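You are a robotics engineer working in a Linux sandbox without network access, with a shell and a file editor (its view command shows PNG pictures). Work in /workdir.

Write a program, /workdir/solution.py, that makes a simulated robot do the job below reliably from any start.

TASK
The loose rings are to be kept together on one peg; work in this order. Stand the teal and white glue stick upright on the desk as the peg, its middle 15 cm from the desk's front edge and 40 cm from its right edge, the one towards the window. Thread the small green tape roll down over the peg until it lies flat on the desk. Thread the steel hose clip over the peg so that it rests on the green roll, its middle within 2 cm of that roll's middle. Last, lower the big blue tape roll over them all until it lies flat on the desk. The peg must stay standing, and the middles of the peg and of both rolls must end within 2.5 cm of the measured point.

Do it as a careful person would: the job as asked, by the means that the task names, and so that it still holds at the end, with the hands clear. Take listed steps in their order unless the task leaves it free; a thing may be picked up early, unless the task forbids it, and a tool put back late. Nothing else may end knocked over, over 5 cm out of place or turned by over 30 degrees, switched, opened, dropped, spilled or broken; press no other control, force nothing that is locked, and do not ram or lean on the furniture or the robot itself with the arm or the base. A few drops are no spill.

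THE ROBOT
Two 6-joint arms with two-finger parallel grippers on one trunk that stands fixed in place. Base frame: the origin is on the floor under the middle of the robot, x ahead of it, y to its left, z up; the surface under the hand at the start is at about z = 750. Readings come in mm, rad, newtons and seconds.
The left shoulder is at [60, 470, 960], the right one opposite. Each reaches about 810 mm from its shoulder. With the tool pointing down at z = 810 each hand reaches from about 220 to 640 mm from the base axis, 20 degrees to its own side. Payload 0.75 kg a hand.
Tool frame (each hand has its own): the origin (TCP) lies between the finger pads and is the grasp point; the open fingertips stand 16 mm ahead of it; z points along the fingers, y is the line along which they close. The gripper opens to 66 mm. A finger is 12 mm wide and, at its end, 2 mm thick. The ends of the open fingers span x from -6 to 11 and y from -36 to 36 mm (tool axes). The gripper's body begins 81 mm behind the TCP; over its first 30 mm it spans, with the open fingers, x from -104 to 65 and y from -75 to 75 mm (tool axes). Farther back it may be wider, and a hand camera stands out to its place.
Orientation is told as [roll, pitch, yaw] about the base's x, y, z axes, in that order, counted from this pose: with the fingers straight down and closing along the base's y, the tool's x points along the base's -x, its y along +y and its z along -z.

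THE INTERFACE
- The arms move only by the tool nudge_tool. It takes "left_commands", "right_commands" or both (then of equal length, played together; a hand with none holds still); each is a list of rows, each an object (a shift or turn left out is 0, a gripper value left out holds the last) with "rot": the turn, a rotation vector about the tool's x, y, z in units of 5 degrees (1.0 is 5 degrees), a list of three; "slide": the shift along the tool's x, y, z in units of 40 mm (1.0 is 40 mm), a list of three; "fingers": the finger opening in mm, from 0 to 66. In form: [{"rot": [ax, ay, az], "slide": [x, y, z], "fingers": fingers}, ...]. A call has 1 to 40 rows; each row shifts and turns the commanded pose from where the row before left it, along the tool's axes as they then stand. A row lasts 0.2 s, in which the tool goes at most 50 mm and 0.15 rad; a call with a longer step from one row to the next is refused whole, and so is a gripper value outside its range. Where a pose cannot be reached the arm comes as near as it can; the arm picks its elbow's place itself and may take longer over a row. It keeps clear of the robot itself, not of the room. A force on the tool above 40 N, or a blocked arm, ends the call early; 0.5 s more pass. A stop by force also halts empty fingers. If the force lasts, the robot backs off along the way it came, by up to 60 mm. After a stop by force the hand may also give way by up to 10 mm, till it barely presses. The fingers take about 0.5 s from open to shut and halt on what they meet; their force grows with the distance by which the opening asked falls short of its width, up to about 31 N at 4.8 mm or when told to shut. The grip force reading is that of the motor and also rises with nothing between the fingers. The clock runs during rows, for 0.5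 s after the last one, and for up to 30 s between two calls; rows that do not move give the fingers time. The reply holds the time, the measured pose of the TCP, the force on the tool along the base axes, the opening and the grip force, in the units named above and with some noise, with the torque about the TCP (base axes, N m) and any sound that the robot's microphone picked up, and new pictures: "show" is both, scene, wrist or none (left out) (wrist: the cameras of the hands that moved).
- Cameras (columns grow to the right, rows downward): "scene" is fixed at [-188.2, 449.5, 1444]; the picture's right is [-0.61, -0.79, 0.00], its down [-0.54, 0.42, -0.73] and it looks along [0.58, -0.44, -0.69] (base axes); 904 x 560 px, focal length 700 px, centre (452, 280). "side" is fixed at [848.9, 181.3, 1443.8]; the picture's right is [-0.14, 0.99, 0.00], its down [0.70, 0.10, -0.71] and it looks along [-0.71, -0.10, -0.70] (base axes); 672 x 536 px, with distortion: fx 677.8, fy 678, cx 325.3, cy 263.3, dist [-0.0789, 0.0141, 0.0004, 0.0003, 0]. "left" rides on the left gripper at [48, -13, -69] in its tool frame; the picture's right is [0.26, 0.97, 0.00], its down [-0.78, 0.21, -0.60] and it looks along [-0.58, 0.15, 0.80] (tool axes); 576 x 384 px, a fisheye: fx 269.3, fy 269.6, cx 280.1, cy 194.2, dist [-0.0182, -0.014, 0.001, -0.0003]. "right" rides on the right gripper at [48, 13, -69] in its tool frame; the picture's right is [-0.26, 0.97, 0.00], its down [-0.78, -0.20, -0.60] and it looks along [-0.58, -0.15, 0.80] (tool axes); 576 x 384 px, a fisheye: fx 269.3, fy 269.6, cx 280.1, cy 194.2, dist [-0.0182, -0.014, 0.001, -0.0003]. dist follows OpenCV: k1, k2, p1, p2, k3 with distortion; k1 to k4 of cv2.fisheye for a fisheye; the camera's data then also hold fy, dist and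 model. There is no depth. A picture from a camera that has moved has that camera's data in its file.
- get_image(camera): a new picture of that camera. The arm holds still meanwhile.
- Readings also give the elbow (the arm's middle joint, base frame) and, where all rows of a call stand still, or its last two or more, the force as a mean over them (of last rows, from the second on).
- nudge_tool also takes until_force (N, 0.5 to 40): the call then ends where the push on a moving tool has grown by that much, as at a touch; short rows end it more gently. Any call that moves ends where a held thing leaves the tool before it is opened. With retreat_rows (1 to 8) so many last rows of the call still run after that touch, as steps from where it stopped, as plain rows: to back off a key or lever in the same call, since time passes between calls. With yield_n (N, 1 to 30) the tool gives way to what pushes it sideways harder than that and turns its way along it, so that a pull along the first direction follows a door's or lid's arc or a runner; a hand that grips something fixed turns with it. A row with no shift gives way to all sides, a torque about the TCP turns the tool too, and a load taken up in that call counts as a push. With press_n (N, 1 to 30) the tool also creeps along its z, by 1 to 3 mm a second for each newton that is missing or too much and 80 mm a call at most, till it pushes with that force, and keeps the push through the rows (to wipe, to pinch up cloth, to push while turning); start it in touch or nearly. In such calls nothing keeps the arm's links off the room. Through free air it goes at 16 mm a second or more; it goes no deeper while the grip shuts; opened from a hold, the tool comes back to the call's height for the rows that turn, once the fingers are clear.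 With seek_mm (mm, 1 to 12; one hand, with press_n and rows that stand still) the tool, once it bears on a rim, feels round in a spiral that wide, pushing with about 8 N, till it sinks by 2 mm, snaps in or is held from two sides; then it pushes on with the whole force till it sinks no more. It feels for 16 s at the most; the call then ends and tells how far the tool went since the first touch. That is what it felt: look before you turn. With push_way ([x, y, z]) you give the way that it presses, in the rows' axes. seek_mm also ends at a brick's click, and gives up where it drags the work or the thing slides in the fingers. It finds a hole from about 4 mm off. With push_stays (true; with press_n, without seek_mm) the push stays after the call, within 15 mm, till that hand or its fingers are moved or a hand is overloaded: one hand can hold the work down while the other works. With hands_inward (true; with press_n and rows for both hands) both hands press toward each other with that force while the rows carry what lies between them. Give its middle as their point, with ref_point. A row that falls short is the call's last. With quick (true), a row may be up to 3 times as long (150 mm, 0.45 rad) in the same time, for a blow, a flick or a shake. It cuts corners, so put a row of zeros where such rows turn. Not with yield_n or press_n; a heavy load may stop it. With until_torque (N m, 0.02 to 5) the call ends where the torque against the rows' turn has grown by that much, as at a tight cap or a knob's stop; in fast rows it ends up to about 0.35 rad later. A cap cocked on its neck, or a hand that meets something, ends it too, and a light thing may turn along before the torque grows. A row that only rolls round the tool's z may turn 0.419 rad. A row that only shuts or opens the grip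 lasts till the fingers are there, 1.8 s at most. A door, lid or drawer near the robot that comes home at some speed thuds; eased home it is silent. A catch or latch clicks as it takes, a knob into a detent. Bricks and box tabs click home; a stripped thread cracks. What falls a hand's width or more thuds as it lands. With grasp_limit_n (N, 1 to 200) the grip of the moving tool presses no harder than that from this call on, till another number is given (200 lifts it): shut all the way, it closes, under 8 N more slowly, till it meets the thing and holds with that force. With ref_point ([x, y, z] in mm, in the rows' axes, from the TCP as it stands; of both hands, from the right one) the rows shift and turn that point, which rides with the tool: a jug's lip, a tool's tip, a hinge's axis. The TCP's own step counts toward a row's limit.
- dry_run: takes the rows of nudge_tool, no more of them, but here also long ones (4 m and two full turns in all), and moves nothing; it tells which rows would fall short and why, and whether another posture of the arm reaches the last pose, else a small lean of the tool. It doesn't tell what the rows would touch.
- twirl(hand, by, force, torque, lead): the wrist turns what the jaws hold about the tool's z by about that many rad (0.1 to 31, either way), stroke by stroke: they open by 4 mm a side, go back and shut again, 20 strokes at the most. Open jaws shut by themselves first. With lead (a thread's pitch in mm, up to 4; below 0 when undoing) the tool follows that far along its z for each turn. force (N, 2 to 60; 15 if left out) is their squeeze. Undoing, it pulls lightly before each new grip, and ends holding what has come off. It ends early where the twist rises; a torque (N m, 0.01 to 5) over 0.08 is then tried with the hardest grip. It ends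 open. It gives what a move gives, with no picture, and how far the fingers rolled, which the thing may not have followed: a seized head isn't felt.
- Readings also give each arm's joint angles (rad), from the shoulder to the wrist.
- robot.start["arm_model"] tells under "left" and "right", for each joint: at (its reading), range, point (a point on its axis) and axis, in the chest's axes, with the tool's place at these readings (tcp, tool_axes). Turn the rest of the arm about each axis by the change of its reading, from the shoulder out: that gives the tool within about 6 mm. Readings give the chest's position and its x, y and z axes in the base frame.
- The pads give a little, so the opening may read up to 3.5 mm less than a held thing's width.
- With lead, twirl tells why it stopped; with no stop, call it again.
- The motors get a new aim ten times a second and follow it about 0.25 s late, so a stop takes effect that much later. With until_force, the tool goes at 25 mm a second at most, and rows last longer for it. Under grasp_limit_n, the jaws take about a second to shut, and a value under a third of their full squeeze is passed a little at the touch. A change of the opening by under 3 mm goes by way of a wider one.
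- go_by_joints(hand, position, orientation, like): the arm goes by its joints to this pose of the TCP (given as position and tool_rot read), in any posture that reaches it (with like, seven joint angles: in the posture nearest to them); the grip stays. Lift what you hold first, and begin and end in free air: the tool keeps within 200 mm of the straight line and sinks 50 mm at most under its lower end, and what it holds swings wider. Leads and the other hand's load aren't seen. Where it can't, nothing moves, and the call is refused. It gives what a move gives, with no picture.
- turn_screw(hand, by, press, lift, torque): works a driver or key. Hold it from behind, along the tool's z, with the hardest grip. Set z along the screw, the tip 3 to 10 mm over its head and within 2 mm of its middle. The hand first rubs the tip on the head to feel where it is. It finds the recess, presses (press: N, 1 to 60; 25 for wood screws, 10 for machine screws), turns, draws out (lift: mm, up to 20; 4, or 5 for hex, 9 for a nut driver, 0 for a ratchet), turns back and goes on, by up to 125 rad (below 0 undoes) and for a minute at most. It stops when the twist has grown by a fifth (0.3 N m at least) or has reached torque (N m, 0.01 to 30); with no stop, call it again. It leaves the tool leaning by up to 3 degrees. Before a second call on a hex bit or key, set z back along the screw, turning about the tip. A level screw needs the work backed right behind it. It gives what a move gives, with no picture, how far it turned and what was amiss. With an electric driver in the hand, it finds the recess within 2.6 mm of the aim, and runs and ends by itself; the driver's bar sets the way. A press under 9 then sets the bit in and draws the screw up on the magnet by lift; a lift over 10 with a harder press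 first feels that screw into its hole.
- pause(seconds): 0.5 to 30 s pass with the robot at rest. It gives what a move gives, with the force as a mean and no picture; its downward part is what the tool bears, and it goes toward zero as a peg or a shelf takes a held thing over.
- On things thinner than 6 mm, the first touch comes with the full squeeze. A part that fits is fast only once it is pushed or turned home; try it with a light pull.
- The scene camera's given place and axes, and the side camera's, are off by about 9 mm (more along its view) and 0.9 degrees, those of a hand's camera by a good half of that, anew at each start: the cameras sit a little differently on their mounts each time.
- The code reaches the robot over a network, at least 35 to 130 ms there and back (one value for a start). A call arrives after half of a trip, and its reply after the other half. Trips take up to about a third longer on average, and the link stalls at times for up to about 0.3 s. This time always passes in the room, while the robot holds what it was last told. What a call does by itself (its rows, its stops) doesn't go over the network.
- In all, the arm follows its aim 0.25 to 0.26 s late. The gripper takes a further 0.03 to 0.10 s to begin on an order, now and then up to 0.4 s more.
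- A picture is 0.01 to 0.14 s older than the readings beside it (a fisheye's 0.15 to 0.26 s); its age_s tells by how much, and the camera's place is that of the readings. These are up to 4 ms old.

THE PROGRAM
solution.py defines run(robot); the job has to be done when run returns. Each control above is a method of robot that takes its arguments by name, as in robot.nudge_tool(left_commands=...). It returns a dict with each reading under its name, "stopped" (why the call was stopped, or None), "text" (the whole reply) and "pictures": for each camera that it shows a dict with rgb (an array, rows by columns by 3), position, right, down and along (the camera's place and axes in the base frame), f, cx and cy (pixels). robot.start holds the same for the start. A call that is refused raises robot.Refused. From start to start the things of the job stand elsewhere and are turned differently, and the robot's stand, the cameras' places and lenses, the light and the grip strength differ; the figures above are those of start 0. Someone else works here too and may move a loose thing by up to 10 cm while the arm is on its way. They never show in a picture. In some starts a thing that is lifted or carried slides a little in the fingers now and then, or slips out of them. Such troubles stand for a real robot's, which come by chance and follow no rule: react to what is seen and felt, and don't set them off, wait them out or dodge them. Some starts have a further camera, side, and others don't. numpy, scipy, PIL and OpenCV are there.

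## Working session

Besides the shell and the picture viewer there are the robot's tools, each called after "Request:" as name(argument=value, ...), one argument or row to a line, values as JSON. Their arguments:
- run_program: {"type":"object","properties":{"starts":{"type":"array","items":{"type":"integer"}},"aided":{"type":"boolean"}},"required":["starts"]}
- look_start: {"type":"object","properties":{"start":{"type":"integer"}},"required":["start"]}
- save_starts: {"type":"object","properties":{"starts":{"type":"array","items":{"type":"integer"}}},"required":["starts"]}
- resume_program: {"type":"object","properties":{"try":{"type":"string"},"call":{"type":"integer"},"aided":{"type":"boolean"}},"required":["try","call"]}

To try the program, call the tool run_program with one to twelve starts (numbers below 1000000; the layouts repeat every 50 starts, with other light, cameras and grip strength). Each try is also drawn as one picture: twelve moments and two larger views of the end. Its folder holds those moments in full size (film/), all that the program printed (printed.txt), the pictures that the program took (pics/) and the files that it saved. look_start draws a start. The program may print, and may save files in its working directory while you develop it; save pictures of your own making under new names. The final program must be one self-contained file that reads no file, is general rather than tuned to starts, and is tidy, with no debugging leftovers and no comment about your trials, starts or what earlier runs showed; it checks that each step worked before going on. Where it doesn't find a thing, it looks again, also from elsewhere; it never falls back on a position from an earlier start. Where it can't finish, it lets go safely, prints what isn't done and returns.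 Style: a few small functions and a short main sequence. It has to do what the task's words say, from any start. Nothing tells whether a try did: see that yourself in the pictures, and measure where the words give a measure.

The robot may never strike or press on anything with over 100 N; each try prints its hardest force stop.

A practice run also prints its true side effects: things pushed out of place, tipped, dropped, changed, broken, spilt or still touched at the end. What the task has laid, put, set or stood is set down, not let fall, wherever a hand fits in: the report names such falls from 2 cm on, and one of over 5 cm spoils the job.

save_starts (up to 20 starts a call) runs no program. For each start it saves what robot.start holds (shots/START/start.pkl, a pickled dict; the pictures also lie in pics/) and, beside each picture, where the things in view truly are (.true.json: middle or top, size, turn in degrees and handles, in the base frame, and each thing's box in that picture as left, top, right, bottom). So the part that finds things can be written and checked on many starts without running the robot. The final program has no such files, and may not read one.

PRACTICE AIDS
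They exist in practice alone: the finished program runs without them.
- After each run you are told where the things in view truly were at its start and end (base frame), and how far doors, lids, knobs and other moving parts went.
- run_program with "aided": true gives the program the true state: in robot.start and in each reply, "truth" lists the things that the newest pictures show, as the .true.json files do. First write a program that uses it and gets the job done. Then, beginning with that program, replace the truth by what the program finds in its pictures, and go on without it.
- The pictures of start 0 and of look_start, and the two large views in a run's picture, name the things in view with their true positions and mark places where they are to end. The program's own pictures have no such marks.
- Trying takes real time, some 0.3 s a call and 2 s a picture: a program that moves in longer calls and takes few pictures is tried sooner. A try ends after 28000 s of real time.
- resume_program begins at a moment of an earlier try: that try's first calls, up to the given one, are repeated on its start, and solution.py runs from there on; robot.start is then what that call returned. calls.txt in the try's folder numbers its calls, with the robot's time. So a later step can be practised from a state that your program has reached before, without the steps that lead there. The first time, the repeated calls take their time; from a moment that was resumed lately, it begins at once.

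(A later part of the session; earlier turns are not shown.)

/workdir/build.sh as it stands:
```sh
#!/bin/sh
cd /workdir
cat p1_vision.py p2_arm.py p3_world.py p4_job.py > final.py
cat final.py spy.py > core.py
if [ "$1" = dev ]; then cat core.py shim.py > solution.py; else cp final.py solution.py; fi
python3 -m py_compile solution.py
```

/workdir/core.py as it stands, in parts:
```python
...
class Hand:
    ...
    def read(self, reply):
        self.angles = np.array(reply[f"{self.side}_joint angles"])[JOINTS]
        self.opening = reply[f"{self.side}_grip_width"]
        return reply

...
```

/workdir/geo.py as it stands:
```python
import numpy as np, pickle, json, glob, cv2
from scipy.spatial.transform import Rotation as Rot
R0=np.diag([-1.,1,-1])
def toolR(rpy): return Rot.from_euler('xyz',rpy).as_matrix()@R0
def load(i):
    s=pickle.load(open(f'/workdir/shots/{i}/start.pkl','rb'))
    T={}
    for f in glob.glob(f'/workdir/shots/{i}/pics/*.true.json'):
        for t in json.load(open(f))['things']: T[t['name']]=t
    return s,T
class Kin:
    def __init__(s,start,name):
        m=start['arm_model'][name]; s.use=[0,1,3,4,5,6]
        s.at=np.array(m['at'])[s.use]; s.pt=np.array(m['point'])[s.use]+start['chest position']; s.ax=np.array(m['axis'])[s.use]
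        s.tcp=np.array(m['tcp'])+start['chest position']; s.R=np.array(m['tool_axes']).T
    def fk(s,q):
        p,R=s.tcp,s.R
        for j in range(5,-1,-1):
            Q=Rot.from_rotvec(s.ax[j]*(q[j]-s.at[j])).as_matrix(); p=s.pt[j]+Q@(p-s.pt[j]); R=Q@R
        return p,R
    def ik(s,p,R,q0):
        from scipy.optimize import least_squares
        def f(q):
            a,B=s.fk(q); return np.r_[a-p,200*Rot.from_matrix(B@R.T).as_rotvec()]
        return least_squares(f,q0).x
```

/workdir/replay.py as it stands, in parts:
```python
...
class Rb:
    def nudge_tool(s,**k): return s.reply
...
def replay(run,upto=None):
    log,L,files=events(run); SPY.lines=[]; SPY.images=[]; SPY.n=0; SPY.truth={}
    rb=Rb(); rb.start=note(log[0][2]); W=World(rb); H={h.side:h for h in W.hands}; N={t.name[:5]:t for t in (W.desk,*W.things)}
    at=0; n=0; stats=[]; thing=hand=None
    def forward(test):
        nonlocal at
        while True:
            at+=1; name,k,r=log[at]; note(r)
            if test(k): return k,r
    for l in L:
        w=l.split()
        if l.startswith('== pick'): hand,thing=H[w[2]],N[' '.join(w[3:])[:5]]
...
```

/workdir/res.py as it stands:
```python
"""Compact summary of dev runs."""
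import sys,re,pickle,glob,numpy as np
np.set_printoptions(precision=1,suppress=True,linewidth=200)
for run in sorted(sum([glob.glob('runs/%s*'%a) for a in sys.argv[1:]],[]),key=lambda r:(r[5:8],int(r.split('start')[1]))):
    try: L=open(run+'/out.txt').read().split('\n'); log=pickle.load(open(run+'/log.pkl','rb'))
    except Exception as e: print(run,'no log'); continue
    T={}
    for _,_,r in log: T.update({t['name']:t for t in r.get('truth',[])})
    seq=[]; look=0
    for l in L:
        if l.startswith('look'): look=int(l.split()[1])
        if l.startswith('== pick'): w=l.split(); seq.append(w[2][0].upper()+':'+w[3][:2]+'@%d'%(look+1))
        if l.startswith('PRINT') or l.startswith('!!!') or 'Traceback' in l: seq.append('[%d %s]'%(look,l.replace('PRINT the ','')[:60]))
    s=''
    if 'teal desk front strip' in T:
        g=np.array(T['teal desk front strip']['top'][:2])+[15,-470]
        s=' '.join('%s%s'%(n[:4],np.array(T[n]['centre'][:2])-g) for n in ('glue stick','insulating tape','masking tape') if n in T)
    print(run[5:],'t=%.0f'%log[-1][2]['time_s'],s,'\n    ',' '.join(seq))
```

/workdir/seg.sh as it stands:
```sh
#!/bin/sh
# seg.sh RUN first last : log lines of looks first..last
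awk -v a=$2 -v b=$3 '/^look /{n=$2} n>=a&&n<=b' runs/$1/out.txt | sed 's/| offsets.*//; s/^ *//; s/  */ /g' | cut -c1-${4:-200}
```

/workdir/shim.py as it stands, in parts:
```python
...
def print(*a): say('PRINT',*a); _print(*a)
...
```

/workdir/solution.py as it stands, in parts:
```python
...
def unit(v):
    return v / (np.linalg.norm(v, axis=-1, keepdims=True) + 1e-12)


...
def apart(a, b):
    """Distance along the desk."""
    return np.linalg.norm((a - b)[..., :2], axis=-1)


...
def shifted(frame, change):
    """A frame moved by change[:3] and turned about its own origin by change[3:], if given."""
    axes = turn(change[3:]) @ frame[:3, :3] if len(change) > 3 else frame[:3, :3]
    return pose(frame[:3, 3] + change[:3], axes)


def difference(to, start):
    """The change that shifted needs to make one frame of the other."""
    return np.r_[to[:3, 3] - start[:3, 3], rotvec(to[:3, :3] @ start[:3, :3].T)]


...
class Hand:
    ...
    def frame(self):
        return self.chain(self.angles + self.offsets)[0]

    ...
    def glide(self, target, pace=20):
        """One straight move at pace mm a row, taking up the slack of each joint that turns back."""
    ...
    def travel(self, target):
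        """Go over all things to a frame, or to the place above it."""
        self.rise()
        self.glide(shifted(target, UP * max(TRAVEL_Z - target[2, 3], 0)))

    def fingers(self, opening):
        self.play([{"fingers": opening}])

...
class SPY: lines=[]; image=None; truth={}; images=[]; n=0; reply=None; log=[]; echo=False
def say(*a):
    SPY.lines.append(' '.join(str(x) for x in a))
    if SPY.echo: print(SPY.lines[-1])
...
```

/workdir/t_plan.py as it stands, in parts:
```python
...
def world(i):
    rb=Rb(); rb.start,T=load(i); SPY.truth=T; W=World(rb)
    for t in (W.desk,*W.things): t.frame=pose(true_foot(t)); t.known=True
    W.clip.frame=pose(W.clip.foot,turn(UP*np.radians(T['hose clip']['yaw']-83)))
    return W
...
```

```bash
cd /workdir && sed -i 's/thing=hand=None$/thing=hand=None; final=False/' replay.py && python3 replay.py 017 016_start2[123] | tail -20; for n in 21 28 35 45 46; do awk -v a=$n '/^look /{n=$2} n==a' tmp/rp_017_start21.txt | grep "fit glue" | head -1; done
```

```text
016_start21 
016_start22 miss:glue@4
016_start23 
017_start21 miss:glue@22 miss:glue@29 miss:glue@36 miss:glue@37 miss:glue@38 miss:glue@39 miss:glue@47 miss:glue@49 miss:glue@50 miss:glue@57
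err desk 167 mean [ 0.2  1.9 -0. ] sd [1.  1.3 0. ]
err glue  252 mean [-1.   0.   0.2] sd [1.6 2.5 0.2]
err green 243 mean [-1.  -0.9  0. ] sd [2.1 1.9 0.2]
err hose  123 mean [-1.   0.7 -0.3] sd [2.3 4.1 0.3]
err blue  131 mean [-1.7 -1.3 -0.1] sd [3.2 1.9 0.1]
held glue  43 mean [-1.2  0.   0.5] sd [1.3 2.6 0.7]
held green 45 mean [-1.8  1.4  0.3] sd [1.3 2.9 0.7]
held hose  32 mean [-0.8 -0.1 -0.3] sd [1.6 2.6 1.2]
held blue  55 mean [-1.8  0.5  0.4] sd [1.8 3.5 1. ]
desk 80 match hist [ 0  7  3  1  5  2 62]
glue 335 match hist [  0   1  12   8  24 162 128]
green 319 match hist [  2   1   0   0  10 154 152]
hose 181 match hist [  1   0   0   2  12  59 107]
blue 232 match hist [  0   0   0   0   6 113 113]
    fit glue s vis 0.68 match 0.80 shift [0.1 0.2 0.3] [ 0.2 -0.1  0.2]
    fit glue s vis 0.69 match 0.85 shift [0.1 0.3 0.4] [ 0.1 -0.1  0. ]
    fit glue s vis 0.70 match 0.89 shift [0.4 0.2 0. ] [ 0.2 -0.1 -0.1]
    fit glue s vis 0.70 match 0.85 shift [ 0.2  0.2 -0.2] [ 0.1 -0.  -0.2]
    fit glue s vis 0.64 match 0.85 shift [-0.2  0.3  0.1] [ 0.1 -0.   0.5]
```

```bash
cd /workdir && cat > mkfault.py <<'EOF'
"""mkfault.py layout:mode ... appends practice-only fault injection to the dev solution.py"""
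import sys
from geo import load
table={}
for a in sys.argv[1:]:
    i,m=a.split(':'); table[tuple(load(int(i)%50)[1]['glue stick']['centre'][:2])]=m
open('solution.py','a').write('''
# practice-only fault injection, to exercise the recovery
_table=%r
_place=place; _done=[]; _mode=[]; _find=find_desk
def find_desk(world):
    c=np.array(SPY.truth['glue stick']['centre'][:2]); _mode.append(_table[min(_table,key=lambda k:np.hypot(*(c-k)))]); _find(world)
def place(world,hand,tool,target):
    name,off=_mode[0][0],float(_mode[0][1:] or 0); thing={'p':world.peg,'g':world.green,'c':world.clip,'b':world.blue}[name]
    if hand.load is thing and not _done and (name=='p' or apart(target()[:3,3],world.goal)<25):
        _done.append(1); rng=np.random.default_rng(int(abs(hand.frame[0,3]*1000))); say('== FAULT drop',_mode)
        if name=='p':
            a=rng.uniform(0,6.28); f=rng.uniform(.2,.8)
            hand.glide(shifted(hand.frame,np.r_[difference(tool,hand.frame)[:2]*f,-30,.3*np.cos(a),.3*np.sin(a),0]))
        else:
            hand.travel(shifted(tool,unit(difference(hand.frame,tool)[:3]*[1,1,0])*off))
        hand.fingers(66 if name!='b' else 30); hand.fingers(0)
    return _place(world,hand,tool,target)
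'''%table)
EOF
./build.sh dev; python3 mkfault.py 1:p 9:p 13:p 16:g0 31:c12 21:b45 && python3 -m py_compile solution.py
```

```text
(no output)
```

Request:
run_program(
  starts=[1,9,13,16,31,21],
  aided=true,
)

```text
start 1: the program ran to its end; ended at 515 s after 278 calls; force stops 0; side effects: none; picture: runs/018_start1/film.png
truly, at the start (base frame, mm): glue stick middle [432.0, -36.0, 798.0], turned -31.0 degrees; teal desk front strip top [385.0, 350.0, 750.0], turned -90.0 degrees; insulating tape middle [282.0, -83.0, 759.0], turned 51.0 degrees; hose clip middle [471.0, -300.0, 756.0], turned -61.0 degrees; masking tape middle [436.0, 98.0, 762.0], turned 78.0 degrees; blue-spot cap middle [561.0, 33.0, 821.0], turned -90.0 degrees; mode dial middle [546.0, 131.0, 802.0], turned to 0.0 degrees (shut 0.0, open 60.0); blue-topped cylinder middle [561.0, 33.0, 789.0], turned -90.0 degrees; speed dial middle [546.0, 196.0, 802.0], turned to 90.0 degrees (shut 0.0, open 180.0); green-spot cap middle [561.0, -39.0, 821.0], turned -40.0 degrees; emergency stop button middle [608.0, 129.0, 819.0], slid to 0.0 (shut 0.0, open 6.0); green-topped cylinder middle [561.0, -39.0, 789.0], turned -40.0 degrees; yellow-spot cap middle [629.0, 33.0, 821.0], turned 10.0 degrees; rear belt selector middle [546.0, 262.0, 802.0], turned to 0.0 degrees (shut -45.0, open 45.0); reset button middle [609.0, 180.0, 794.0], slid to -0.0 (shut 0.0, open 3.0); reject bin middle [595.0, -285.0, 775.0], turned -90.0 degrees
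truly, at the end (base frame, mm): glue stick middle [401.0, -120.0, 798.0], turned -149.0 degrees; teal desk front strip top [385.0, 350.0, 750.0], turned -90.0 degrees; insulating tape middle [400.0, -119.0, 759.0], turned 42.0 degrees; hose clip middle [397.0, -124.0, 775.0], turned -25.0 degrees; masking tape middle [403.0, -118.0, 762.0], turned 72.0 degrees; front belt selector middle [546.0, 328.0, 802.0], turned to 0.0 degrees (shut -45.0, open 45.0); rear belt selector middle [546.0, 262.0, 802.0], turned to 0.0 degrees (shut -45.0, open 45.0); speed dial middle [546.0, 196.0, 802.0], turned to 90.0 degrees (shut 0.0, open 180.0); speed table note middle [569.0, 429.0, 751.0]; power switch middle [609.0, 340.0, 796.0], turned to 11.0 degrees (shut -11.0, open 11.0); reject bin middle [595.0, -285.0, 775.0], turned -90.0 degrees; mode dial middle [546.0, 131.0, 802.0], turned to 0.0 degrees (shut 0.0, open 60.0); jog button middle [609.0, 215.0, 794.0], slid to -0.0 (shut 0.0, open 3.0); reset button middle [609.0, 180.0, 794.0], slid to -0.0 (shut 0.0, open 3.0); front drive wheel middle [641.0, 534.0, 801.0], turned to 0.0 degrees (shut 0.0, open 360.0); emergency stop button middle [608.0, 129.0, 819.0], slid to 0.0 (shut 0.0, open 6.0)
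truly, parts that move: mode dial turns from 0 (shut) to 60 (open) degrees: 0 at the start, 0 to 0 on the way, 0 at the end; speed dial turns from 0 (shut) to 180 (open) degrees: 90 at the start, 90 to 90 on the way, 90 at the end; emergency stop button slides from 0 (shut) to 6 (open) mm: 0 at the start, 0 to 0 on the way, 0 at the end; rear belt selector turns from -45 (shut) to 45 (open) degrees: 0 at the start, 0 to 0 on the way, 0 at the end; reset button slides from 0 (shut) to 3 (open) mm: -0 at the start, -0 to -0 on the way, -0 at the end; front belt selector turns from -45 (shut) to 45 (open) degrees: 0 at the start, 0 to 0 on the way, 0 at the end; power switch turns from -11 (shut) to 11 (open) degrees: 11 at the start, 11 to 11 on the way, 11 at the end; jog button slides from 0 (shut) to 3 (open) mm: -0 at the start, -0 to -0 on the way, -0 at the end
Trying again: the glue stick slipped out of the fingers.
Trying again: the glue stick is not where it was.
The peg stands with all three rings on it.

start 9: the program ran to its end; ended at 609 s after 339 calls; force stops 0; side effects: glue stick tipped; picture: runs/018_start9/film.png
truly, at the start (base frame, mm): glue stick middle [469.0, -89.0, 798.0], turned 35.0 degrees; teal desk front strip top [385.0, 350.0, 750.0], turned -90.0 degrees; insulating tape middle [350.0, -45.0, 759.0], turned -157.0 degrees; hose clip middle [312.0, -241.0, 756.0], turned -63.0 degrees; masking tape middle [370.0, 276.0, 762.0], turned -89.0 degrees; green-spot cap middle [561.0, -39.0, 821.0], turned -40.0 degrees; blue-spot cap middle [561.0, 33.0, 821.0], turned -90.0 degrees; mode dial middle [546.0, 131.0, 802.0], turned to 0.0 degrees (shut 0.0, open 60.0); green-topped cylinder middle [561.0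, -39.0, 789.0], turned -40.0 degrees; speed dial middle [546.0, 196.0, 802.0], turned to 90.0 degrees (shut 0.0, open 180.0); blue-topped cylinder middle [561.0, 33.0, 789.0], turned -90.0 degrees; pass bin middle [595.0, -155.0, 775.0], turned -90.0 degrees; orange-spot cap middle [629.0, -39.0, 821.0], turned 60.0 degrees; emergency stop button middle [608.0, 129.0, 819.0], slid to 0.0 (shut 0.0, open 6.0); rear belt selector middle [546.0, 262.0, 802.0], turned to 0.0 degrees (shut -45.0, open 45.0); reject bin middle [595.0, -285.0, 775.0], turned -90.0 degrees
truly, at the end (base frame, mm): glue stick middle [285.0, 22.0, 762.0], turned -88.0 degrees; teal desk front strip top [385.0, 350.0, 750.0], turned -90.0 degrees; insulating tape middle [350.0, -45.0, 759.0], turned -157.0 degrees; hose clip middle [312.0, -241.0, 756.0], turned -63.0 degrees; masking tape middle [370.0, 276.0, 762.0], turned -89.0 degrees; front belt selector middle [546.0, 328.0, 802.0], turned to 0.0 degrees (shut -45.0, open 45.0); rear belt selector middle [546.0, 262.0, 802.0], turned to 0.0 degrees (shut -45.0, open 45.0); speed dial middle [546.0, 196.0, 802.0], turned to 90.0 degrees (shut 0.0, open 180.0); speed table note middle [569.0, 429.0, 751.0]; power switch middle [609.0, 340.0, 796.0], turned to 11.0 degrees (shut -11.0, open 11.0); mode dial middle [546.0, 131.0, 802.0], turned to 0.0 degrees (shut 0.0, open 60.0); jog button middle [609.0, 215.0, 794.0], slid to -0.0 (shut 0.0, open 3.0); reject bin middle [595.0, -285.0, 775.0], turned -90.0 degrees; front drive wheel middle [641.0, 534.0, 801.0], turned to 0.0 degrees (shut 0.0, open 360.0); reset button middle [609.0, 180.0, 794.0], slid to -0.0 (shut 0.0, open 3.0); emergency stop button middle [608.0, 129.0, 819.0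], slid to 0.0 (shut 0.0, open 6.0)
truly, parts that move: mode dial turns from 0 (shut) to 60 (open) degrees: 0 at the start, 0 to 0 on the way, 0 at the end; speed dial turns from 0 (shut) to 180 (open) degrees: 90 at the start, 90 to 90 on the way, 90 at the end; emergency stop button slides from 0 (shut) to 6 (open) mm: 0 at the start, 0 to 0 on the way, 0 at the end; rear belt selector turns from -45 (shut) to 45 (open) degrees: 0 at the start, 0 to 0 on the way, 0 at the end; front belt selector turns from -45 (shut) to 45 (open) degrees: 0 at the start, 0 to 0 on the way, 0 at the end; power switch turns from -11 (shut) to 11 (open) degrees: 11 at the start, 11 to 11 on the way, 11 at the end; jog button slides from 0 (shut) to 3 (open) mm: -0 at the start, -0 to -0 on the way, -0 at the end; reset button slides from 0 (shut) to 3 (open) mm: -0 at the start, -0 to -0 on the way, -0 at the end
Trying again: the glue stick slipped out of the fingers.
Trying again: the glue stick is not where it was.
Trying again: something is in the right hand's way.
Trying again: something is in the right hand's way.
Trying again: something is in the right hand's way.
Trying again: something is in the right hand's way.
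Trying again: something is in the right hand's way.
Trying again: something is in the right hand's way.
Trying again: something is in the right hand's way.
Trying again: something is in the right hand's way.
Trying again: something is in the right hand's way.
Trying again: something is in the right hand's way.
Trying again: something is in the right hand's way.
Trying again: something is in the right hand's way.
Trying again: something is in the right hand's way.
Trying again: something is in the right hand's way.
Trying again: something is in the right hand's way.
Trying again: something is in the right hand's way.
Trying again: something is in the right hand's way.
Trying again: something is in the right hand's way.
Trying again: something is in the right hand's way.
Trying again: something is in the right hand's way.
Trying again: something is in the right hand's way.
Giving up: too many steps went wrong.
Not in place: glue stick, green tape roll, hose clip, blue tape roll.

start 13: the program ran to its end; ended at 81 s after 37 calls; force stops 0; side effects: glue stick tipped; glue stick was let fall 4 cm into its place; picture: runs/018_start13/film.png
truly, at the start (base frame, mm): glue stick middle [486.0, 139.0, 798.0], turned -11.0 degrees; teal desk front strip top [385.0, 400.0, 750.0], turned -90.0 degrees; insulating tape middle [442.0, 42.0, 759.0], turned 3.0 degrees; hose clip middle [340.0, -151.0, 756.0], turned -95.0 degrees; masking tape middle [309.0, 163.0, 762.0], turned -110.0 degrees; mode dial middle [546.0, 181.0, 802.0], turned to 0.0 degrees (shut 0.0, open 60.0); blue-spot cap middle [561.0, 83.0, 821.0], turned -90.0 degrees; speed dial middle [546.0, 246.0, 802.0], turned to 90.0 degrees (shut 0.0, open 180.0); blue-topped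 cylinder middle [561.0, 83.0, 789.0], turned -90.0 degrees; green-spot cap middle [561.0, 11.0, 821.0], turned -40.0 degrees; emergency stop button middle [608.0, 179.0, 819.0], slid to 0.0 (shut 0.0, open 6.0); rear belt selector middle [546.0, 312.0, 802.0], turned to 0.0 degrees (shut -45.0, open 45.0); green-topped cylinder middle [561.0, 11.0, 789.0], turned -40.0 degrees; yellow-spot cap middle [629.0, 83.0, 821.0], turned 10.0 degrees; reset button middle [609.0, 230.0, 794.0], slid to -0.0 (shut 0.0, open 3.0); jog button middle [609.0, 265.0, 794.0], slid to -0.0 (shut 0.0, open 3.0)
truly, at the end (base frame, mm): glue stick middle [507.0, 94.0, 763.0], turned 0.0 degrees; teal desk front strip top [385.0, 400.0, 750.0], turned -90.0 degrees; insulating tape middle [442.0, 42.0, 759.0], turned 3.0 degrees; hose clip middle [340.0, -151.0, 756.0], turned -95.0 degrees; masking tape middle [309.0, 163.0, 762.0], turned -110.0 degrees; front belt selector middle [546.0, 378.0, 802.0], turned to 0.0 degrees (shut -45.0, open 45.0); rear belt selector middle [546.0, 312.0, 802.0], turned to 0.0 degrees (shut -45.0, open 45.0); speed dial middle [546.0, 246.0, 802.0], turned to 90.0 degrees (shut 0.0, open 180.0); power switch middle [609.0, 390.0, 796.0], turned to 11.0 degrees (shut -11.0, open 11.0); mode dial middle [546.0, 181.0, 802.0], turned to 0.0 degrees (shut 0.0, open 60.0); speed table note middle [569.0, 479.0, 751.0]; jog button middle [609.0, 265.0, 794.0], slid to -0.0 (shut 0.0, open 3.0); reset button middle [609.0, 230.0, 794.0], slid to -0.0 (shut 0.0, open 3.0); reject bin middle [595.0, -235.0, 775.0], turned -90.0 degrees; emergency stop button middle [608.0, 179.0, 819.0], slid to 0.0 (shut 0.0, open 6.0); blue-spot cap middle [561.0, 83.0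, 821.0], turned -90.0 degrees
truly, parts that move: mode dial turns from 0 (shut) to 60 (open) degrees: 0 at the start, 0 to 0 on the way, 0 at the end; speed dial turns from 0 (shut) to 180 (open) degrees: 90 at the start, 90 to 90 on the way, 90 at the end; emergency stop button slides from 0 (shut) to 6 (open) mm: 0 at the start, 0 to 0 on the way, 0 at the end; rear belt selector turns from -45 (shut) to 45 (open) degrees: 0 at the start, 0 to 0 on the way, 0 at the end; reset button slides from 0 (shut) to 3 (open) mm: -0 at the start, -0 to -0 on the way, -0 at the end; jog button slides from 0 (shut) to 3 (open) mm: -0 at the start, -0 to -0 on the way, -0 at the end; front belt selector turns from -45 (shut) to 45 (open) degrees: 0 at the start, 0 to 0 on the way, 0 at the end; power switch turns from -11 (shut) to 11 (open) degrees: 11 at the start, 11 to 11 on the way, 11 at the end
Trying again: the glue stick slipped out of the fingers.
Giving up: no hand can move the glue stick.
Not in place: glue stick, green tape roll, hose clip, blue tape roll.

start 16: the program ran to its end; ended at 390 s after 251 calls; force stops 0; side effects: insulating tape was dropped, not set down; insulating tape was let fall 9 cm into its place; picture: runs/018_start16/film.png
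truly, at the start (base frame, mm): glue stick middle [520.0, 119.0, 798.0], turned 104.0 degrees; teal desk front strip top [435.0, 350.0, 750.0], turned -90.0 degrees; insulating tape middle [394.0, -39.0, 759.0], turned 101.0 degrees; hose clip middle [427.0, -285.0, 756.0], turned -53.0 degrees; masking tape middle [384.0, 105.0, 762.0], turned -60.0 degrees; reject bin middle [645.0, -285.0, 775.0], turned -90.0 degrees; pass bin middle [645.0, -155.0, 775.0], turned -90.0 degrees; green-spot cap middle [611.0, -39.0, 821.0], turned -40.0 degrees; green-topped cylinder middle [611.0, -39.0, 789.0], turned -40.0 degrees; orange-spot cap middle [679.0, -39.0, 821.0], turned 60.0 degrees; aa battery middle [743.0, -428.0, 757.0], turned -83.0 degrees; blue-spot cap middle [611.0, 33.0, 821.0], turned -90.0 degrees; orange-topped cylinder middle [679.0, -39.0, 789.0], turned 60.0 degrees; kitchen scale tare button middle [789.0, -235.0, 769.0], slid to -0.0 (shut 0.0, open 2.0); blue-topped cylinder middle [611.0, 33.0, 789.0], turned -90.0 degrees; white weighing dish middle [795.0, -328.0, 757.0], turned -90.0 degrees
truly, at the end (base frame, mm): glue stick middle [454.0, -117.0, 798.0], turned 73.0 degrees; teal desk front strip top [435.0, 350.0, 750.0], turned -90.0 degrees; insulating tape middle [455.0, -120.0, 759.0], turned 120.0 degrees; hose clip middle [454.0, -121.0, 775.0], turned -36.0 degrees; masking tape middle [455.0, -118.0, 762.0], turned -136.0 degrees; front belt selector middle [596.0, 328.0, 802.0], turned to 0.0 degrees (shut -45.0, open 45.0); rear belt selector middle [596.0, 262.0, 802.0], turned to 0.0 degrees (shut -45.0, open 45.0); speed dial middle [596.0, 196.0, 802.0], turned to 90.0 degrees (shut 0.0, open 180.0); speed table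 note middle [619.0, 429.0, 751.0]; power switch middle [659.0, 340.0, 796.0], turned to 11.0 degrees (shut -11.0, open 11.0); reject bin middle [645.0, -285.0, 775.0], turned -90.0 degrees; mode dial middle [596.0, 131.0, 802.0], turned to 0.0 degrees (shut 0.0, open 60.0); jog button middle [659.0, 215.0, 794.0], slid to -0.0 (shut 0.0, open 3.0)
truly, parts that move: kitchen scale tare button slides from 0 (shut) to 2 (open) mm: -0 at the start, -0 to -0 on the way, -0 at the end; front belt selector turns from -45 (shut) to 45 (open) degrees: 0 at the start, 0 to 0 on the way, 0 at the end; rear belt selector turns from -45 (shut) to 45 (open) degrees: 0 at the start, 0 to 0 on the way, 0 at the end; speed dial turns from 0 (shut) to 180 (open) degrees: 90 at the start, 90 to 90 on the way, 90 at the end; power switch turns from -11 (shut) to 11 (open) degrees: 11 at the start, 11 to 11 on the way, 11 at the end; mode dial turns from 0 (shut) to 60 (open) degrees: 0 at the start, 0 to 0 on the way, 0 at the end; jog button slides from 0 (shut) to 3 (open) mm: -0 at the start, -0 to -0 on the way, -0 at the end; reset button slides from 0 (shut) to 3 (open) mm: -0 at the start, -0 to -0 on the way, -0 at the end
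Trying again: the green tape roll slipped out of the fingers.
The peg stands with all three rings on it.

start 31: the program ran to its end; ended at 379 s after 228 calls; force stops 0; side effects: none; picture: runs/018_start31/film.png
truly, at the start (base frame, mm): glue stick middle [469.0, -15.0, 798.0], turned -131.0 degrees; teal desk front strip top [385.0, 350.0, 750.0], turned -90.0 degrees; insulating tape middle [458.0, 54.0, 759.0], turned -95.0 degrees; hose clip middle [398.0, -286.0, 756.0], turned -34.0 degrees; masking tape middle [316.0, 161.0, 762.0], turned -145.0 degrees; blue-spot cap middle [561.0, 33.0, 821.0], turned -90.0 degrees; mode dial middle [546.0, 131.0, 802.0], turned to 0.0 degrees (shut 0.0, open 60.0); green-spot cap middle [561.0, -39.0, 821.0], turned -40.0 degrees; blue-topped cylinder middle [561.0, 33.0, 789.0], turned -90.0 degrees; speed dial middle [546.0, 196.0, 802.0], turned to 90.0 degrees (shut 0.0, open 180.0); emergency stop button middle [608.0, 129.0, 819.0], slid to 0.0 (shut 0.0, open 6.0); green-topped cylinder middle [561.0, -39.0, 789.0], turned -40.0 degrees; yellow-spot cap middle [629.0, 33.0, 821.0], turned 10.0 degrees; rear belt selector middle [546.0, 262.0, 802.0], turned to 0.0 degrees (shut -45.0, open 45.0); orange-spot cap middle [629.0, -39.0, 821.0], turned 60.0 degrees; reset button middle [609.0, 180.0, 794.0], slid to -0.0 (shut 0.0, open 3.0)
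truly, at the end (base frame, mm): glue stick middle [404.0, -115.0, 798.0], turned -151.0 degrees; teal desk front strip top [385.0, 350.0, 750.0], turned -90.0 degrees; insulating tape middle [407.0, -112.0, 759.0], turned -73.0 degrees; hose clip middle [408.0, -113.0, 775.0], turned 154.0 degrees; masking tape middle [404.0, -114.0, 762.0], turned -123.0 degrees; front belt selector middle [546.0, 328.0, 802.0], turned to 0.0 degrees (shut -45.0, open 45.0); rear belt selector middle [546.0, 262.0, 802.0], turned to 0.0 degrees (shut -45.0, open 45.0); speed table note middle [569.0, 429.0, 751.0]; speed dial middle [546.0, 196.0, 802.0], turned to 90.0 degrees (shut 0.0, open 180.0); power switch middle [609.0, 340.0, 796.0], turned to 11.0 degrees (shut -11.0, open 11.0); reject bin middle [595.0, -285.0, 775.0], turned -90.0 degrees; mode dial middle [546.0, 131.0, 802.0], turned to 0.0 degrees (shut 0.0, open 60.0); jog button middle [609.0, 215.0, 794.0], slid to -0.0 (shut 0.0, open 3.0); front drive wheel middle [641.0, 534.0, 801.0], turned to 0.0 degrees (shut 0.0, open 360.0); reset button middle [609.0, 180.0, 794.0], slid to -0.0 (shut 0.0, open 3.0); pass bin middle [595.0, -155.0, 775.0], turned -90.0 degrees
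truly, parts that move: mode dial turns from 0 (shut) to 60 (open) degrees: 0 at the start, 0 to 0 on the way, 0 at the end; speed dial turns from 0 (shut) to 180 (open) degrees: 90 at the start, 90 to 90 on the way, 90 at the end; emergency stop button slides from 0 (shut) to 6 (open) mm: 0 at the start, 0 to 0 on the way, 0 at the end; rear belt selector turns from -45 (shut) to 45 (open) degrees: 0 at the start, 0 to 0 on the way, 0 at the end; reset button slides from 0 (shut) to 3 (open) mm: -0 at the start, -0 to -0 on the way, -0 at the end; front belt selector turns from -45 (shut) to 45 (open) degrees: 0 at the start, 0 to 0 on the way, 0 at the end; power switch turns from -11 (shut) to 11 (open) degrees: 11 at the start, 11 to 11 on the way, 11 at the end; jog button slides from 0 (shut) to 3 (open) mm: -0 at the start, -0 to -0 on the way, -0 at the end
Trying again: the green tape roll lies otherwise than planned.
Trying again: the hose clip slipped out of the fingers.
Trying again: the hose clip lies otherwise than planned.
The peg stands with all three rings on it.

start 21: the program ran to its end; ended at 415 s after 264 calls; force stops 0; side effects: masking tape tipped; picture: runs/018_start21/film.png
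truly, at the start (base frame, mm): glue stick middle [465.0, -42.0, 798.0], turned -152.0 degrees; teal desk front strip top [385.0, 350.0, 750.0], turned -90.0 degrees; insulating tape middle [334.0, -51.0, 759.0], turned 0.0 degrees; hose clip middle [326.0, -139.0, 756.0], turned 119.0 degrees; masking tape middle [323.0, 126.0, 762.0], turned -71.0 degrees; blue-spot cap middle [561.0, 33.0, 821.0], turned -90.0 degrees; mode dial middle [546.0, 131.0, 802.0], turned to 0.0 degrees (shut 0.0, open 60.0); green-spot cap middle [561.0, -39.0, 821.0], turned -40.0 degrees; reject bin middle [595.0, -285.0, 775.0], turned -90.0 degrees; blue-topped cylinder middle [561.0, 33.0, 789.0], turned -90.0 degrees; speed dial middle [546.0, 196.0, 802.0], turned to 90.0 degrees (shut 0.0, open 180.0); green-topped cylinder middle [561.0, -39.0, 789.0], turned -40.0 degrees; emergency stop button middle [608.0, 129.0, 819.0], slid to 0.0 (shut 0.0, open 6.0); yellow-spot cap middle [629.0, 33.0, 821.0], turned 10.0 degrees; pass bin middle [595.0, -155.0, 775.0], turned -90.0 degrees; rear belt selector middle [546.0, 262.0, 802.0], turned to 0.0 degrees (shut -45.0, open 45.0)
truly, at the end (base frame, mm): glue stick middle [404.0, -117.0, 798.0], turned -132.0 degrees; teal desk front strip top [385.0, 350.0, 750.0], turned -90.0 degrees; insulating tape middle [406.0, -114.0, 759.0], turned -67.0 degrees; hose clip middle [411.0, -113.0, 775.0], turned 112.0 degrees; masking tape middle [405.0, -116.0, 762.0], turned -26.0 degrees; front belt selector middle [546.0, 328.0, 802.0], turned to 0.0 degrees (shut -45.0, open 45.0); rear belt selector middle [546.0, 262.0, 802.0], turned to 0.0 degrees (shut -45.0, open 45.0); speed table note middle [569.0, 429.0, 751.0];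 speed dial middle [546.0, 196.0, 802.0], turned to 90.0 degrees (shut 0.0, open 180.0); power switch middle [609.0, 340.0, 796.0], turned to 11.0 degrees (shut -11.0, open 11.0); reject bin middle [595.0, -285.0, 775.0], turned -90.0 degrees; mode dial middle [546.0, 131.0, 802.0], turned to 0.0 degrees (shut 0.0, open 60.0); jog button middle [609.0, 215.0, 794.0], slid to -0.0 (shut 0.0, open 3.0); front drive wheel middle [641.0, 534.0, 801.0], turned to 0.0 degrees (shut 0.0, open 360.0); reset button middle [609.0, 180.0, 794.0], slid to -0.0 (shut 0.0, open 3.0); pass bin middle [595.0, -155.0, 775.0], turned -90.0 degrees
truly, parts that move: mode dial turns from 0 (shut) to 60 (open) degrees: 0 at the start, 0 to 0 on the way, 0 at the end; speed dial turns from 0 (shut) to 180 (open) degrees: 90 at the start, 90 to 90 on the way, 90 at the end; emergency stop button slides from 0 (shut) to 6 (open) mm: 0 at the start, 0 to 0 on the way, 0 at the end; rear belt selector turns from -45 (shut) to 45 (open) degrees: 0 at the start, 0 to 0 on the way, 0 at the end; front belt selector turns from -45 (shut) to 45 (open) degrees: 0 at the start, 0 to 0 on the way, 0 at the end; power switch turns from -11 (shut) to 11 (open) degrees: 11 at the start, 11 to 11 on the way, 11 at the end; jog button slides from 0 (shut) to 3 (open) mm: -0 at the start, -0 to -0 on the way, -0 at the end; reset button slides from 0 (shut) to 3 (open) mm: -0 at the start, -0 to -0 on the way, -0 at the end
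Trying again: the green tape roll slipped out of the fingers.
Trying again: the green tape roll slipped out of the fingers.
Trying again: the blue tape roll slipped out of the fingers.
The peg stands with all three rings on it.
```

```bash
cd /workdir && python3 res.py 018 | cut -c1-600; python3 slips.py 018_start21 018_start16; echo; ./seg.sh 018_start21 27 48 140 | grep "^look\|green\|==\|PRINT\|fingers\|!!!" | grep -v "^best\|^seen" | head -70
```

```text
018_start1 t=515 glue[1. 0.] insu[0. 1.] mask[3. 2.] 
     R:gl@7 [13 PRINT Trying again: the glue stick slipped out of the finger] R:gl@20 [21 PRINT Trying again: the glue stick is not where it was.] R:gl@24 R:gr@39 R:ho@56 L:bl@72 R:bl@89 [105 PRINT The peg stands with all three rings on it.]
018_start9 t=609 glue[-115.  142.] insu[-50.  75.] mask[-30. 396.] 
     R:gl@6 [12 PRINT Trying again: the glue stick slipped out of the finger] R:gl@16 R:gl@32 [32 PRINT Trying again: the glue stick is not where it was.] R:gl@36 [38 PRINT Trying again: something is in the right hand's way.] R:gl@39 [41 PRINT Trying again: something is in the right hand's way.] R:gl@42 [44 PRINT Trying again: something is in the right hand's way.] R:gl@45 [47 PRINT Trying again: something is in the right hand's way.] R:gl@48 [50 PRINT Trying again: something is in the right hand's way.] R:gl@51 [53 PRINT Trying again: something is in the right hand's way.] R:gl@54 [56 PRINT T
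018_start13 t=81 glue[107. 164.] insu[ 42. 112.] mask[-91. 233.] 
     L:gl@6 [12 PRINT Trying again: the glue stick slipped out of the finger] [13 PRINT Giving up: no hand can move the glue stick.] [13 PRINT Not in place: glue stick, green tape roll, hose clip, ]
018_start16 t=390 glue[4. 3.] insu[5. 0.] mask[5. 2.] 
     L:gl@7 R:gl@22 R:gr@37 [43 PRINT Trying again: the green tape roll slipped out of the f] R:gr@51 R:ho@68 R:bl@84 [100 PRINT The peg stands with all three rings on it.]
018_start21 t=415 glue[4. 3.] insu[6. 6.] mask[5. 4.] 
     R:gl@7 R:gr@22 [28 !!! stopped stopped in row 11 (right hand): the held thing l] [28 PRINT Trying again: the green tape roll slipped out of the f] R:gr@32 [38 !!! stopped stopped in row 11 (right hand): the held thing l] [38 PRINT Trying again: the green tape roll slipped out of the f] R:gr@41 R:ho@58 R:bl@74 [80 PRINT Trying again: the blue tape roll slipped out of the fi] R:bl@82 [98 PRINT The peg stands with all three rings on it.]
018_start31 t=378 glue[4. 5.] insu[7. 8.] mask[4. 6.] 
     R:gl@6 R:gr@21 [24 PRINT Trying again: the green tape roll lies otherwise than ] R:gr@25 R:ho@42 [48 PRINT Trying again: the hose clip slipped out of the fingers] R:ho@58 [58 PRINT Trying again: the hose clip lies otherwise than planne] R:ho@59 R:bl@75 [91 PRINT The peg stands with all three rings on it.]
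runs/018_start16 right call 111 dt 4.0 rows 17 from [454.7, -120.4, 900.9] prev [454.7, -120.4, 900.9] at [294.6, -385.9, 984.9] | stopped None []
runs/018_start21 right call 71 dt 3.9 rows 14 from [332.5, -49.9, 774.6] prev [332.5, -49.8, 774.6] at [332.7, -48.4, 861.1] | stopped stopped in row 11 (right hand): the held thing left the tool; the commanded pose is now the measured one []
     insulating tape [333.0, -51.0, 760.0] -> [327.0, -50.0, 759.0]
runs/018_start21 right call 99 dt 3.6 rows 14 from [327.1, -48.2, 776.3] prev [327.1, -48.1, 776.3] at [328.8, -46.3, 860.1] | stopped stopped in row 11 (right hand): the held thing left the tool; the commanded pose is now the measured one []
runs/018_start21 right call 212 dt 3.9 rows 16 from [378.8, -115.5, 905.8] prev [378.8, -115.5, 905.8] at [295.9, -379.6, 980.1] | stopped None []

look 27 right [332.3 -50.6 772. ] ['green']
fit green vis 0.97 match 0.86 shift [ 0.1 -0.2 -0.3] [ 0.2 0. -0. ]
fingers 0 -> 59.7
look 28 right [331.8 -50. 772.3] []
fit green vis 0.91 match 0.83 shift [-0.4 0.1 0.3] [0.5 0.1 0. ]
fit green vis 0.91 match 0.84 shift [-0.4 0.3 -0.7] [0.5 0.1 0. ]
!!! stopped stopped in row 11 (right hand): the held thing left the tool; the commanded pose is now the measured one
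PRINT Trying again: the green tape roll slipped out of the fingers.
look 29 left [361. 222.8 892.3] ['green']
look 30 left [322.9 259.1 903.5] ['green']
look 31 left [362.5 63.5 896. ] ['green']
fit green vis 0.59 match 0.95 shift [-0.7 0.8 0.8] [-0. 0. 0.]
== pick right green tape roll [327.4 -49.3 773.6] yaw 100 lean 10 call 81
fingers 66 -> 65.8
look 32 right [334.4 -73.8 890.5] ['green']
fit green vis 1.00 match 0.99 shift [ 0.3 -0.3 1.2] [-0. 0. 0.]
look 33 right [325.9 -50.3 900.8] ['green']
fit green vis 1.00 match 0.99 shift [ 0. -0.5 1. ] [-0.1 0. 0. ]
look 34 right [326.8 -49.3 844.7] ['green']
fit green vis 1.00 match 0.91 shift [-0.1 -0.4 0.3] [0. 0. 0.]
look 35 right [326.8 -49.6 812.2] ['green']
fit green vis 1.00 match 0.93 shift [-0.3 -0.3 0.3] [0.2 0. 0. ]
look 36 right [326.4 -51. 795.2] ['green']
fit green vis 1.00 match 0.86 shift [-0.3 -0.3 0.5] [0.2 0.1 0. ]
look 37 right [328.1 -49.2 773.8] ['green']
fit green vis 0.94 match 0.88 shift [ 0.3 -0.4 0.2] [ 0.2 0.1 -0. ]
fingers 0 -> 60.3
look 38 right [327.6 -48.7 772.8] []
fit green vis 0.91 match 0.85 shift [-0.2 -0.4 0.3] [0.3 0.4 0. ]
fit green vis 0.91 match 0.85 shift [-0.2 -0.4 0.3] [0.3 0.4 0. ]
!!! stopped stopped in row 11 (right hand): the held thing left the tool; the commanded pose is now the measured one
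PRINT Trying again: the green tape roll slipped out of the fingers.
look 39 left [440.1 302.5 889. ] ['green']
look 40 left [363.2 140.9 902.9] ['green']
fit green vis 0.47 match 1.00 shift [-0.1 -1. -0.2] [-0. 0.1 0. ]
== pick right green tape roll [326.5 -48.9 773.5] yaw 100 lean 10 call 107
fingers 66 -> 66.0
look 41 right [332.1 -71.9 891.1] ['green']
fit green vis 1.00 match 1.00 shift [-0.2 -0.5 1. ] [-0. 0.1 0. ]
look 42 right [326.2 -48.7 899. ] ['green']
fit green vis 1.00 match 1.00 shift [-0.7 -0.1 1.4] [-0.1 -0. 0. ]
look 43 right [327.4 -49.6 842.3] ['green']
fit green vis 1.00 match 0.95 shift [ 0.2 -1. 0.5] [0.1 0. 0. ]
look 44 right [325.5 -49.1 816.1] ['green']
fit green vis 1.00 match 0.90 shift [-0.3 -0.6 0.5] [0.2 0. 0. ]
look 45 right [326.4 -49.8 794.2] ['green']
fit green vis 1.00 match 0.87 shift [ 0.2 -0.5 0.3] [ 0.3 0. -0. ]
look 46 right [326.7 -49.3 775.2] ['green']
fit green vis 0.95 match 0.86 shift [-0.3 0.2 0.5] [0.3 0. 0. ]
fingers 0 -> 59.2
look 47 right [327.1 -49.2 775.1] []
fit green vis 0.91 match 0.88 shift [-0.3 0.2 0.2] [0.3 0.2 0. ]
fit green vis 0.91 match 0.85 shift [-0.3 0.4 -0.8] [0.3 0.2 0. ]
== place right green tape roll [ 406.8 -116.7 773.7] yaw 40 lean 10 call 129
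look 48 right [ 404.6 -113.8 901.8] []
fit green vis 0.92 match 0.84 shift [ 0.1 -0. -0.1] [ 0.1 -0.2 0. ]
fit green vis 0.92 match 0.84 shift [ 0.1 -0. -0.1] [ 0.1 -0.2 0. ]
```

```bash
cd /workdir && cat > grips.py <<'EOF'
"""Each grip: opening, force, and how the thing's height lagged the hand's on the first lift (from the truth)."""
import sys,pickle,glob,numpy as np
N={'insulating tape':'gr','masking tape':'bl','hose clip':'ho','glue stick':'gl'}
for run in sorted(sum([glob.glob('runs/%s*'%a) for a in sys.argv[1:]],[])):
    try: log=pickle.load(open(run+'/log.pkl','rb'))
    except Exception: continue
    out=[]; T={}; cur=None
    for i,(name,k,r) in enumerate(log):
        now={t['name']:t for t in r.get('truth',[])}; T.update(now)
        for s in ('left','right'):
            rows=k.get(s+'_commands')
            if not rows: continue
            w=r[s+'_grip_width']; p=np.array(r[s+'_position'])
            if 'fingers' in rows[0]:
                if cur: out.append('%s%s(%.0f,%.0fN)%s'%(s[0],N[cur['n']],cur['w'],cur['f'],cur['e'])); cur=None
                if rows[0]['fingers']==0 and w>8:
                    n=min((n for n in N if n in T),key=lambda n:abs({'gr':60,'bl':17,'ho':40,'gl':23.4}[N[n]]-w)); cur=dict(n=n,w=w,f=r[s+'_gripper_force'],e='',dz=None)
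            elif cur:
                if w<8: cur['e']+='SLIP'; out.append('%s%s(%.0f,%.0fN)%s'%(s[0],N[cur['n']],cur['w'],cur['f'],cur['e'])); cur=None
                elif cur['n'] in now:
                    dz=now[cur['n']]['centre'][2]-p[2]
                    if cur['dz'] is not None and dz-cur['dz']<-3.5 : cur['e']+='[%.0f@z%.0f]'%(dz-cur['dz'],p[2])
                    cur['dz']=dz
    print(run[5:],' '.join(out))
EOF
python3 grips.py 012 014 015 016 017 018
```

```text
012_start0 lgl(24,31N) rgl(24,31N) rgr(59,31N) rho(39,31N) lbl(18,31N) rbl(15,31N)
012_start2 lgl(23,33N) rgl(23,33N) rgr(60,33N) rho(40,33N) lbl(17,33N) rbl(17,33N)
012_start3 rgl(23,28N) lgr(60,28N) rgr(60,28N) rho(40,28N) lbl(18,28N) rbl(17,28N)
012_start4 rgl(24,33N) rgr(61,33N) rho(40,33N) lbl(15,33N) rbl(16,33N)
014_start10 rgl(23,30N) rgr(61,30N) rho(40,30N) lbl(16,30N) rbl(16,30N)
014_start11 rgl(24,34N) rgr(60,33N) rho(41,33N) lbl(15,33N) rbl(16,33N)SLIP rbl(15,33N)[-5@z848]
014_start12 rgl(24,25N) rgr(61,25N) rho(41,25N) lbl(16,25N) rbl(15,25N)
014_start13 lgl(23,31N) rgl(23,32N)[-13@z901] rgr(61,31N) rho(41,31N) rbl(18,31N)SLIP rbl(15,31N)
014_start14 rgl(23,26N) rgr(60,26N) rho(40,26N) lbl(18,26N) rbl(18,26N)
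014_start5 lgl(23,33N) rgl(23,33N) rgr(59,34N) rho(41,33N) lbl(16,33N) rbl(17,33N)
014_start6 rgl(23,34N) lgr(61,33N) rgr(59,33N) rho(39,33N) lbl(17,33N) rbl(18,33N)
014_start7 
014_start8 rgl(24,21N) rgr(60,22N) rho(41,21N) lbl(15,21N) rbl(16,21N)
014_start9 rgl(23,33N) rgr(60,33N) rho(41,33N) lbl(15,33N) rbl(15,33N)[-4@z871]
015_start7 rgl(23,33N) lgr(60,33N) rgr(60,33N) rho(40,33N) lbl(18,33N) rbl(15,33N)
016_start15 rgl(24,23N)[-7@z900] rgr(59,23N) rho(41,23N) lbl(17,23N) rbl(16,24N)
016_start16 lgl(24,33N) rgl(23,33N) rgr(61,33N) rho(40,33N) rbl(16,33N)[-7@z909]
016_start17 rgl(23,33N) rgr(61,33N) rho(39,33N) lbl(15,33N) rbl(15,33N)
016_start18 rgl(23,33N) rgr(59,33N)[-11@z909] rho(41,34N) lbl(15,33N) rbl(15,33N)[-4@z908]
016_start19 lgl(23,32N) rgl(23,33N) rgr(60,33N) rho(39,33N) lbl(18,33N) rbl(17,32N)SLIP rbl(18,33N)
016_start20 rgl(23,33N)[-13@z893] rgr(60,33N)SLIP rgr(60,33N) rho(40,33N) lbl(16,34N) rbl(15,34N)
016_start21 rgl(24,30N) rgr(61,30N) rho(39,30N) rbl(18,30N)
016_start22 rgl(23,31N) lgr(61,31N) rgr(61,30N) rho(40,31N) lbl(17,30N) rbl(18,31N)
016_start23 lgl(24,34N)[-12@z900] rgl(23,33N) rgr(59,33N) rho(40,33N) lbl(17,34N)SLIP lbl(16,33N) rbl(17,33N)[-4@z910]
016_start24 lgl(23,33N) rgl(23,32N) rgr(60,33N) rho(40,33N) lbl(18,34N) rbl(17,33N)
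017_start21 rgl(23,30N) lgl(24,30N) rgl(23,30N) rgr(61,30N) rho(41,30N) rbl(18,30N)
018_start1 rgl(23,32N) rgl(23,32N)[-22@z909] rgr(61,31N) rho(40,32N) lbl(15,32N) rbl(16,32N)
018_start13 lgl(24,31N)
018_start16 lgl(24,33N) rgl(23,33N) rgr(60,33N) rgr(60,33N) rho(39,33N) rbl(16,32N)[-6@z907]
018_start21 rgl(23,30N) rgr(60,30N)SLIP rgr(60,30N)SLIP rgr(59,30N) rho(39,30N) rbl(18,30N) rbl(18,30N)
018_start31 rgl(24,21N) rgr(61,21N) rho(40,21N) rho(40,22N) rbl(17,22N)
018_start9 rgl(24,33N) rgl(23,33N)[-9@z906]
```

```bash
cd /workdir && cat > slides.py <<'EOF'
"""Slides in the fingers as seen by follow (16+ runs): the shift of the accepted fit."""
import sys,re,glob,numpy as np
for run in sorted(sum([glob.glob('runs/%s*'%a) for a in sys.argv[1:]],[])):
    L=open(run+'/out.txt').read().split('\n'); held=None; out=[]; n=0
    for i,l in enumerate(L):
        w=l.split()
        if l.startswith('== pick'): name=w[3][:4]; k=0
        if w[:2]==['fingers','0']: held=name
        elif w[:1]==['fingers'] or 'slipped' in l:
            if 'slipped' in l: out.append('%s@%d SLIP'%(name,n))
            held=None
        if l.startswith('look'):
            n=int(w[1])
            if held:
                k+=1; F=[x for x in L[i+1:i+4] if x.startswith('    fit '+held)]
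                if not F: out.append('%s@%d nofit'%(held,n)); continue
                m=[float(x.split('match')[1].split()[0]) for x in F]; sh=np.array(re.findall(r'-?[\d.]+',F[0].split('shift')[1]),float)
                if np.linalg.norm(sh[:3])>3 or m[0]<.6 or np.linalg.norm(sh[3:])>3: out.append('%s@%d#%d m%s %s z%s'%(held,n,k,m,sh.round().astype(int).tolist(),re.findall(r'-?[\d.]+',l)[3]))
    print(run[5:],' | '.join(out))
EOF
python3 slides.py 015 016 017 018
```

```text
015_start7 
016_start15 glue@13#2 m[0.58, 0.86] [0, 1, -1, 0, 1, 0] z904.5 | hose@48#5 m[0.59, 0.46] [0, 0, 0, -1, 1, 0] z829.4 | blue@61#1 m[0.83, 0.85] [-5, -2, 0, -1, 0, 0] z780.5
016_start16 hose@73#7 m[0.77, 0.54] [1, 2, -3, 1, -1, 0] z793.9
016_start17 hose@54#7 m[0.55, 0.52] [0, 0, 0, 0, 0, 0] z795. | hose@55#8 m[0.57, 0.71] [0, 0, 0, 0, 0, 0] z786.5
016_start18 hose@51#7 m[0.7, 0.7] [1, 2, -3, 1, -1, 0] z793.2
016_start19 hose@67#7 m[0.91, 0.91] [1, 2, -2, 1, 0, 0] z792.9 | blue@94 SLIP
016_start20 gree@28 SLIP | hose@61#8 m[0.91, 0.66] [-1, -2, 3, 1, 0, 0] z789.2
016_start21 
016_start22 
016_start23 blue@75 SLIP | blue@83#1 m[0.81, 0.87] [-4, -1, 0, 0, 0, 0] z781.8
016_start24 
017_start21 glue@13 SLIP | glue@66#1 m[0.49, 0.4] [0, 1, 0, 0, 0, 0] z773.7
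018_start1 glue@13 SLIP | blue@95#1 m[0.67, 0.67] [0, -5, 0, 0, 0, 0] z778.3
018_start13 glue@12 SLIP
018_start16 gree@43 SLIP | blue@90#1 m[0.88, 0.88] [0, 3, 0, -1, 0, 0] z783.7
018_start21 gree@28 SLIP | gree@38 SLIP | blue@80 SLIP
018_start31 hose@48 SLIP
018_start9 glue@12 SLIP | glue@23#2 m[0.7, 0.95] [4, 0, 0, 0, 2, 1] z900.5
```

```bash
cd /workdir && sed -n '68,74p' runs/018_start21/calls.txt | cut -c1-200; cat > solution.py <<'EOF'
import numpy as np
from scipy.spatial.transform import Rotation as R
def run(robot):
    r=robot.start; A=R.from_euler('xyz',r['right_tool_rot']).as_matrix()@np.diag([-1,1,-1]); up=A.T@[0,0,1.]
    for k in range(11):
        r=robot.nudge_tool(right_commands=[{'slide':list(up*12/40)}],show='wrist')
        t=[t for t in r['truth'] if t['name']=='insulating tape']
        print(round(r['time_s'],1),r['right_position'][2],r['right_grip_width'],t and t[0]['centre'],(r['stopped'] or '')[:30])
EOF
```

```text
68 113.1 s nudge_tool
69 114.8 s nudge_tool
70 115.6 s nudge_tool
71 118.7 s nudge_tool
72 120.4 s nudge_tool
73 121.4 s nudge_tool
74 125.8 s nudge_tool
```

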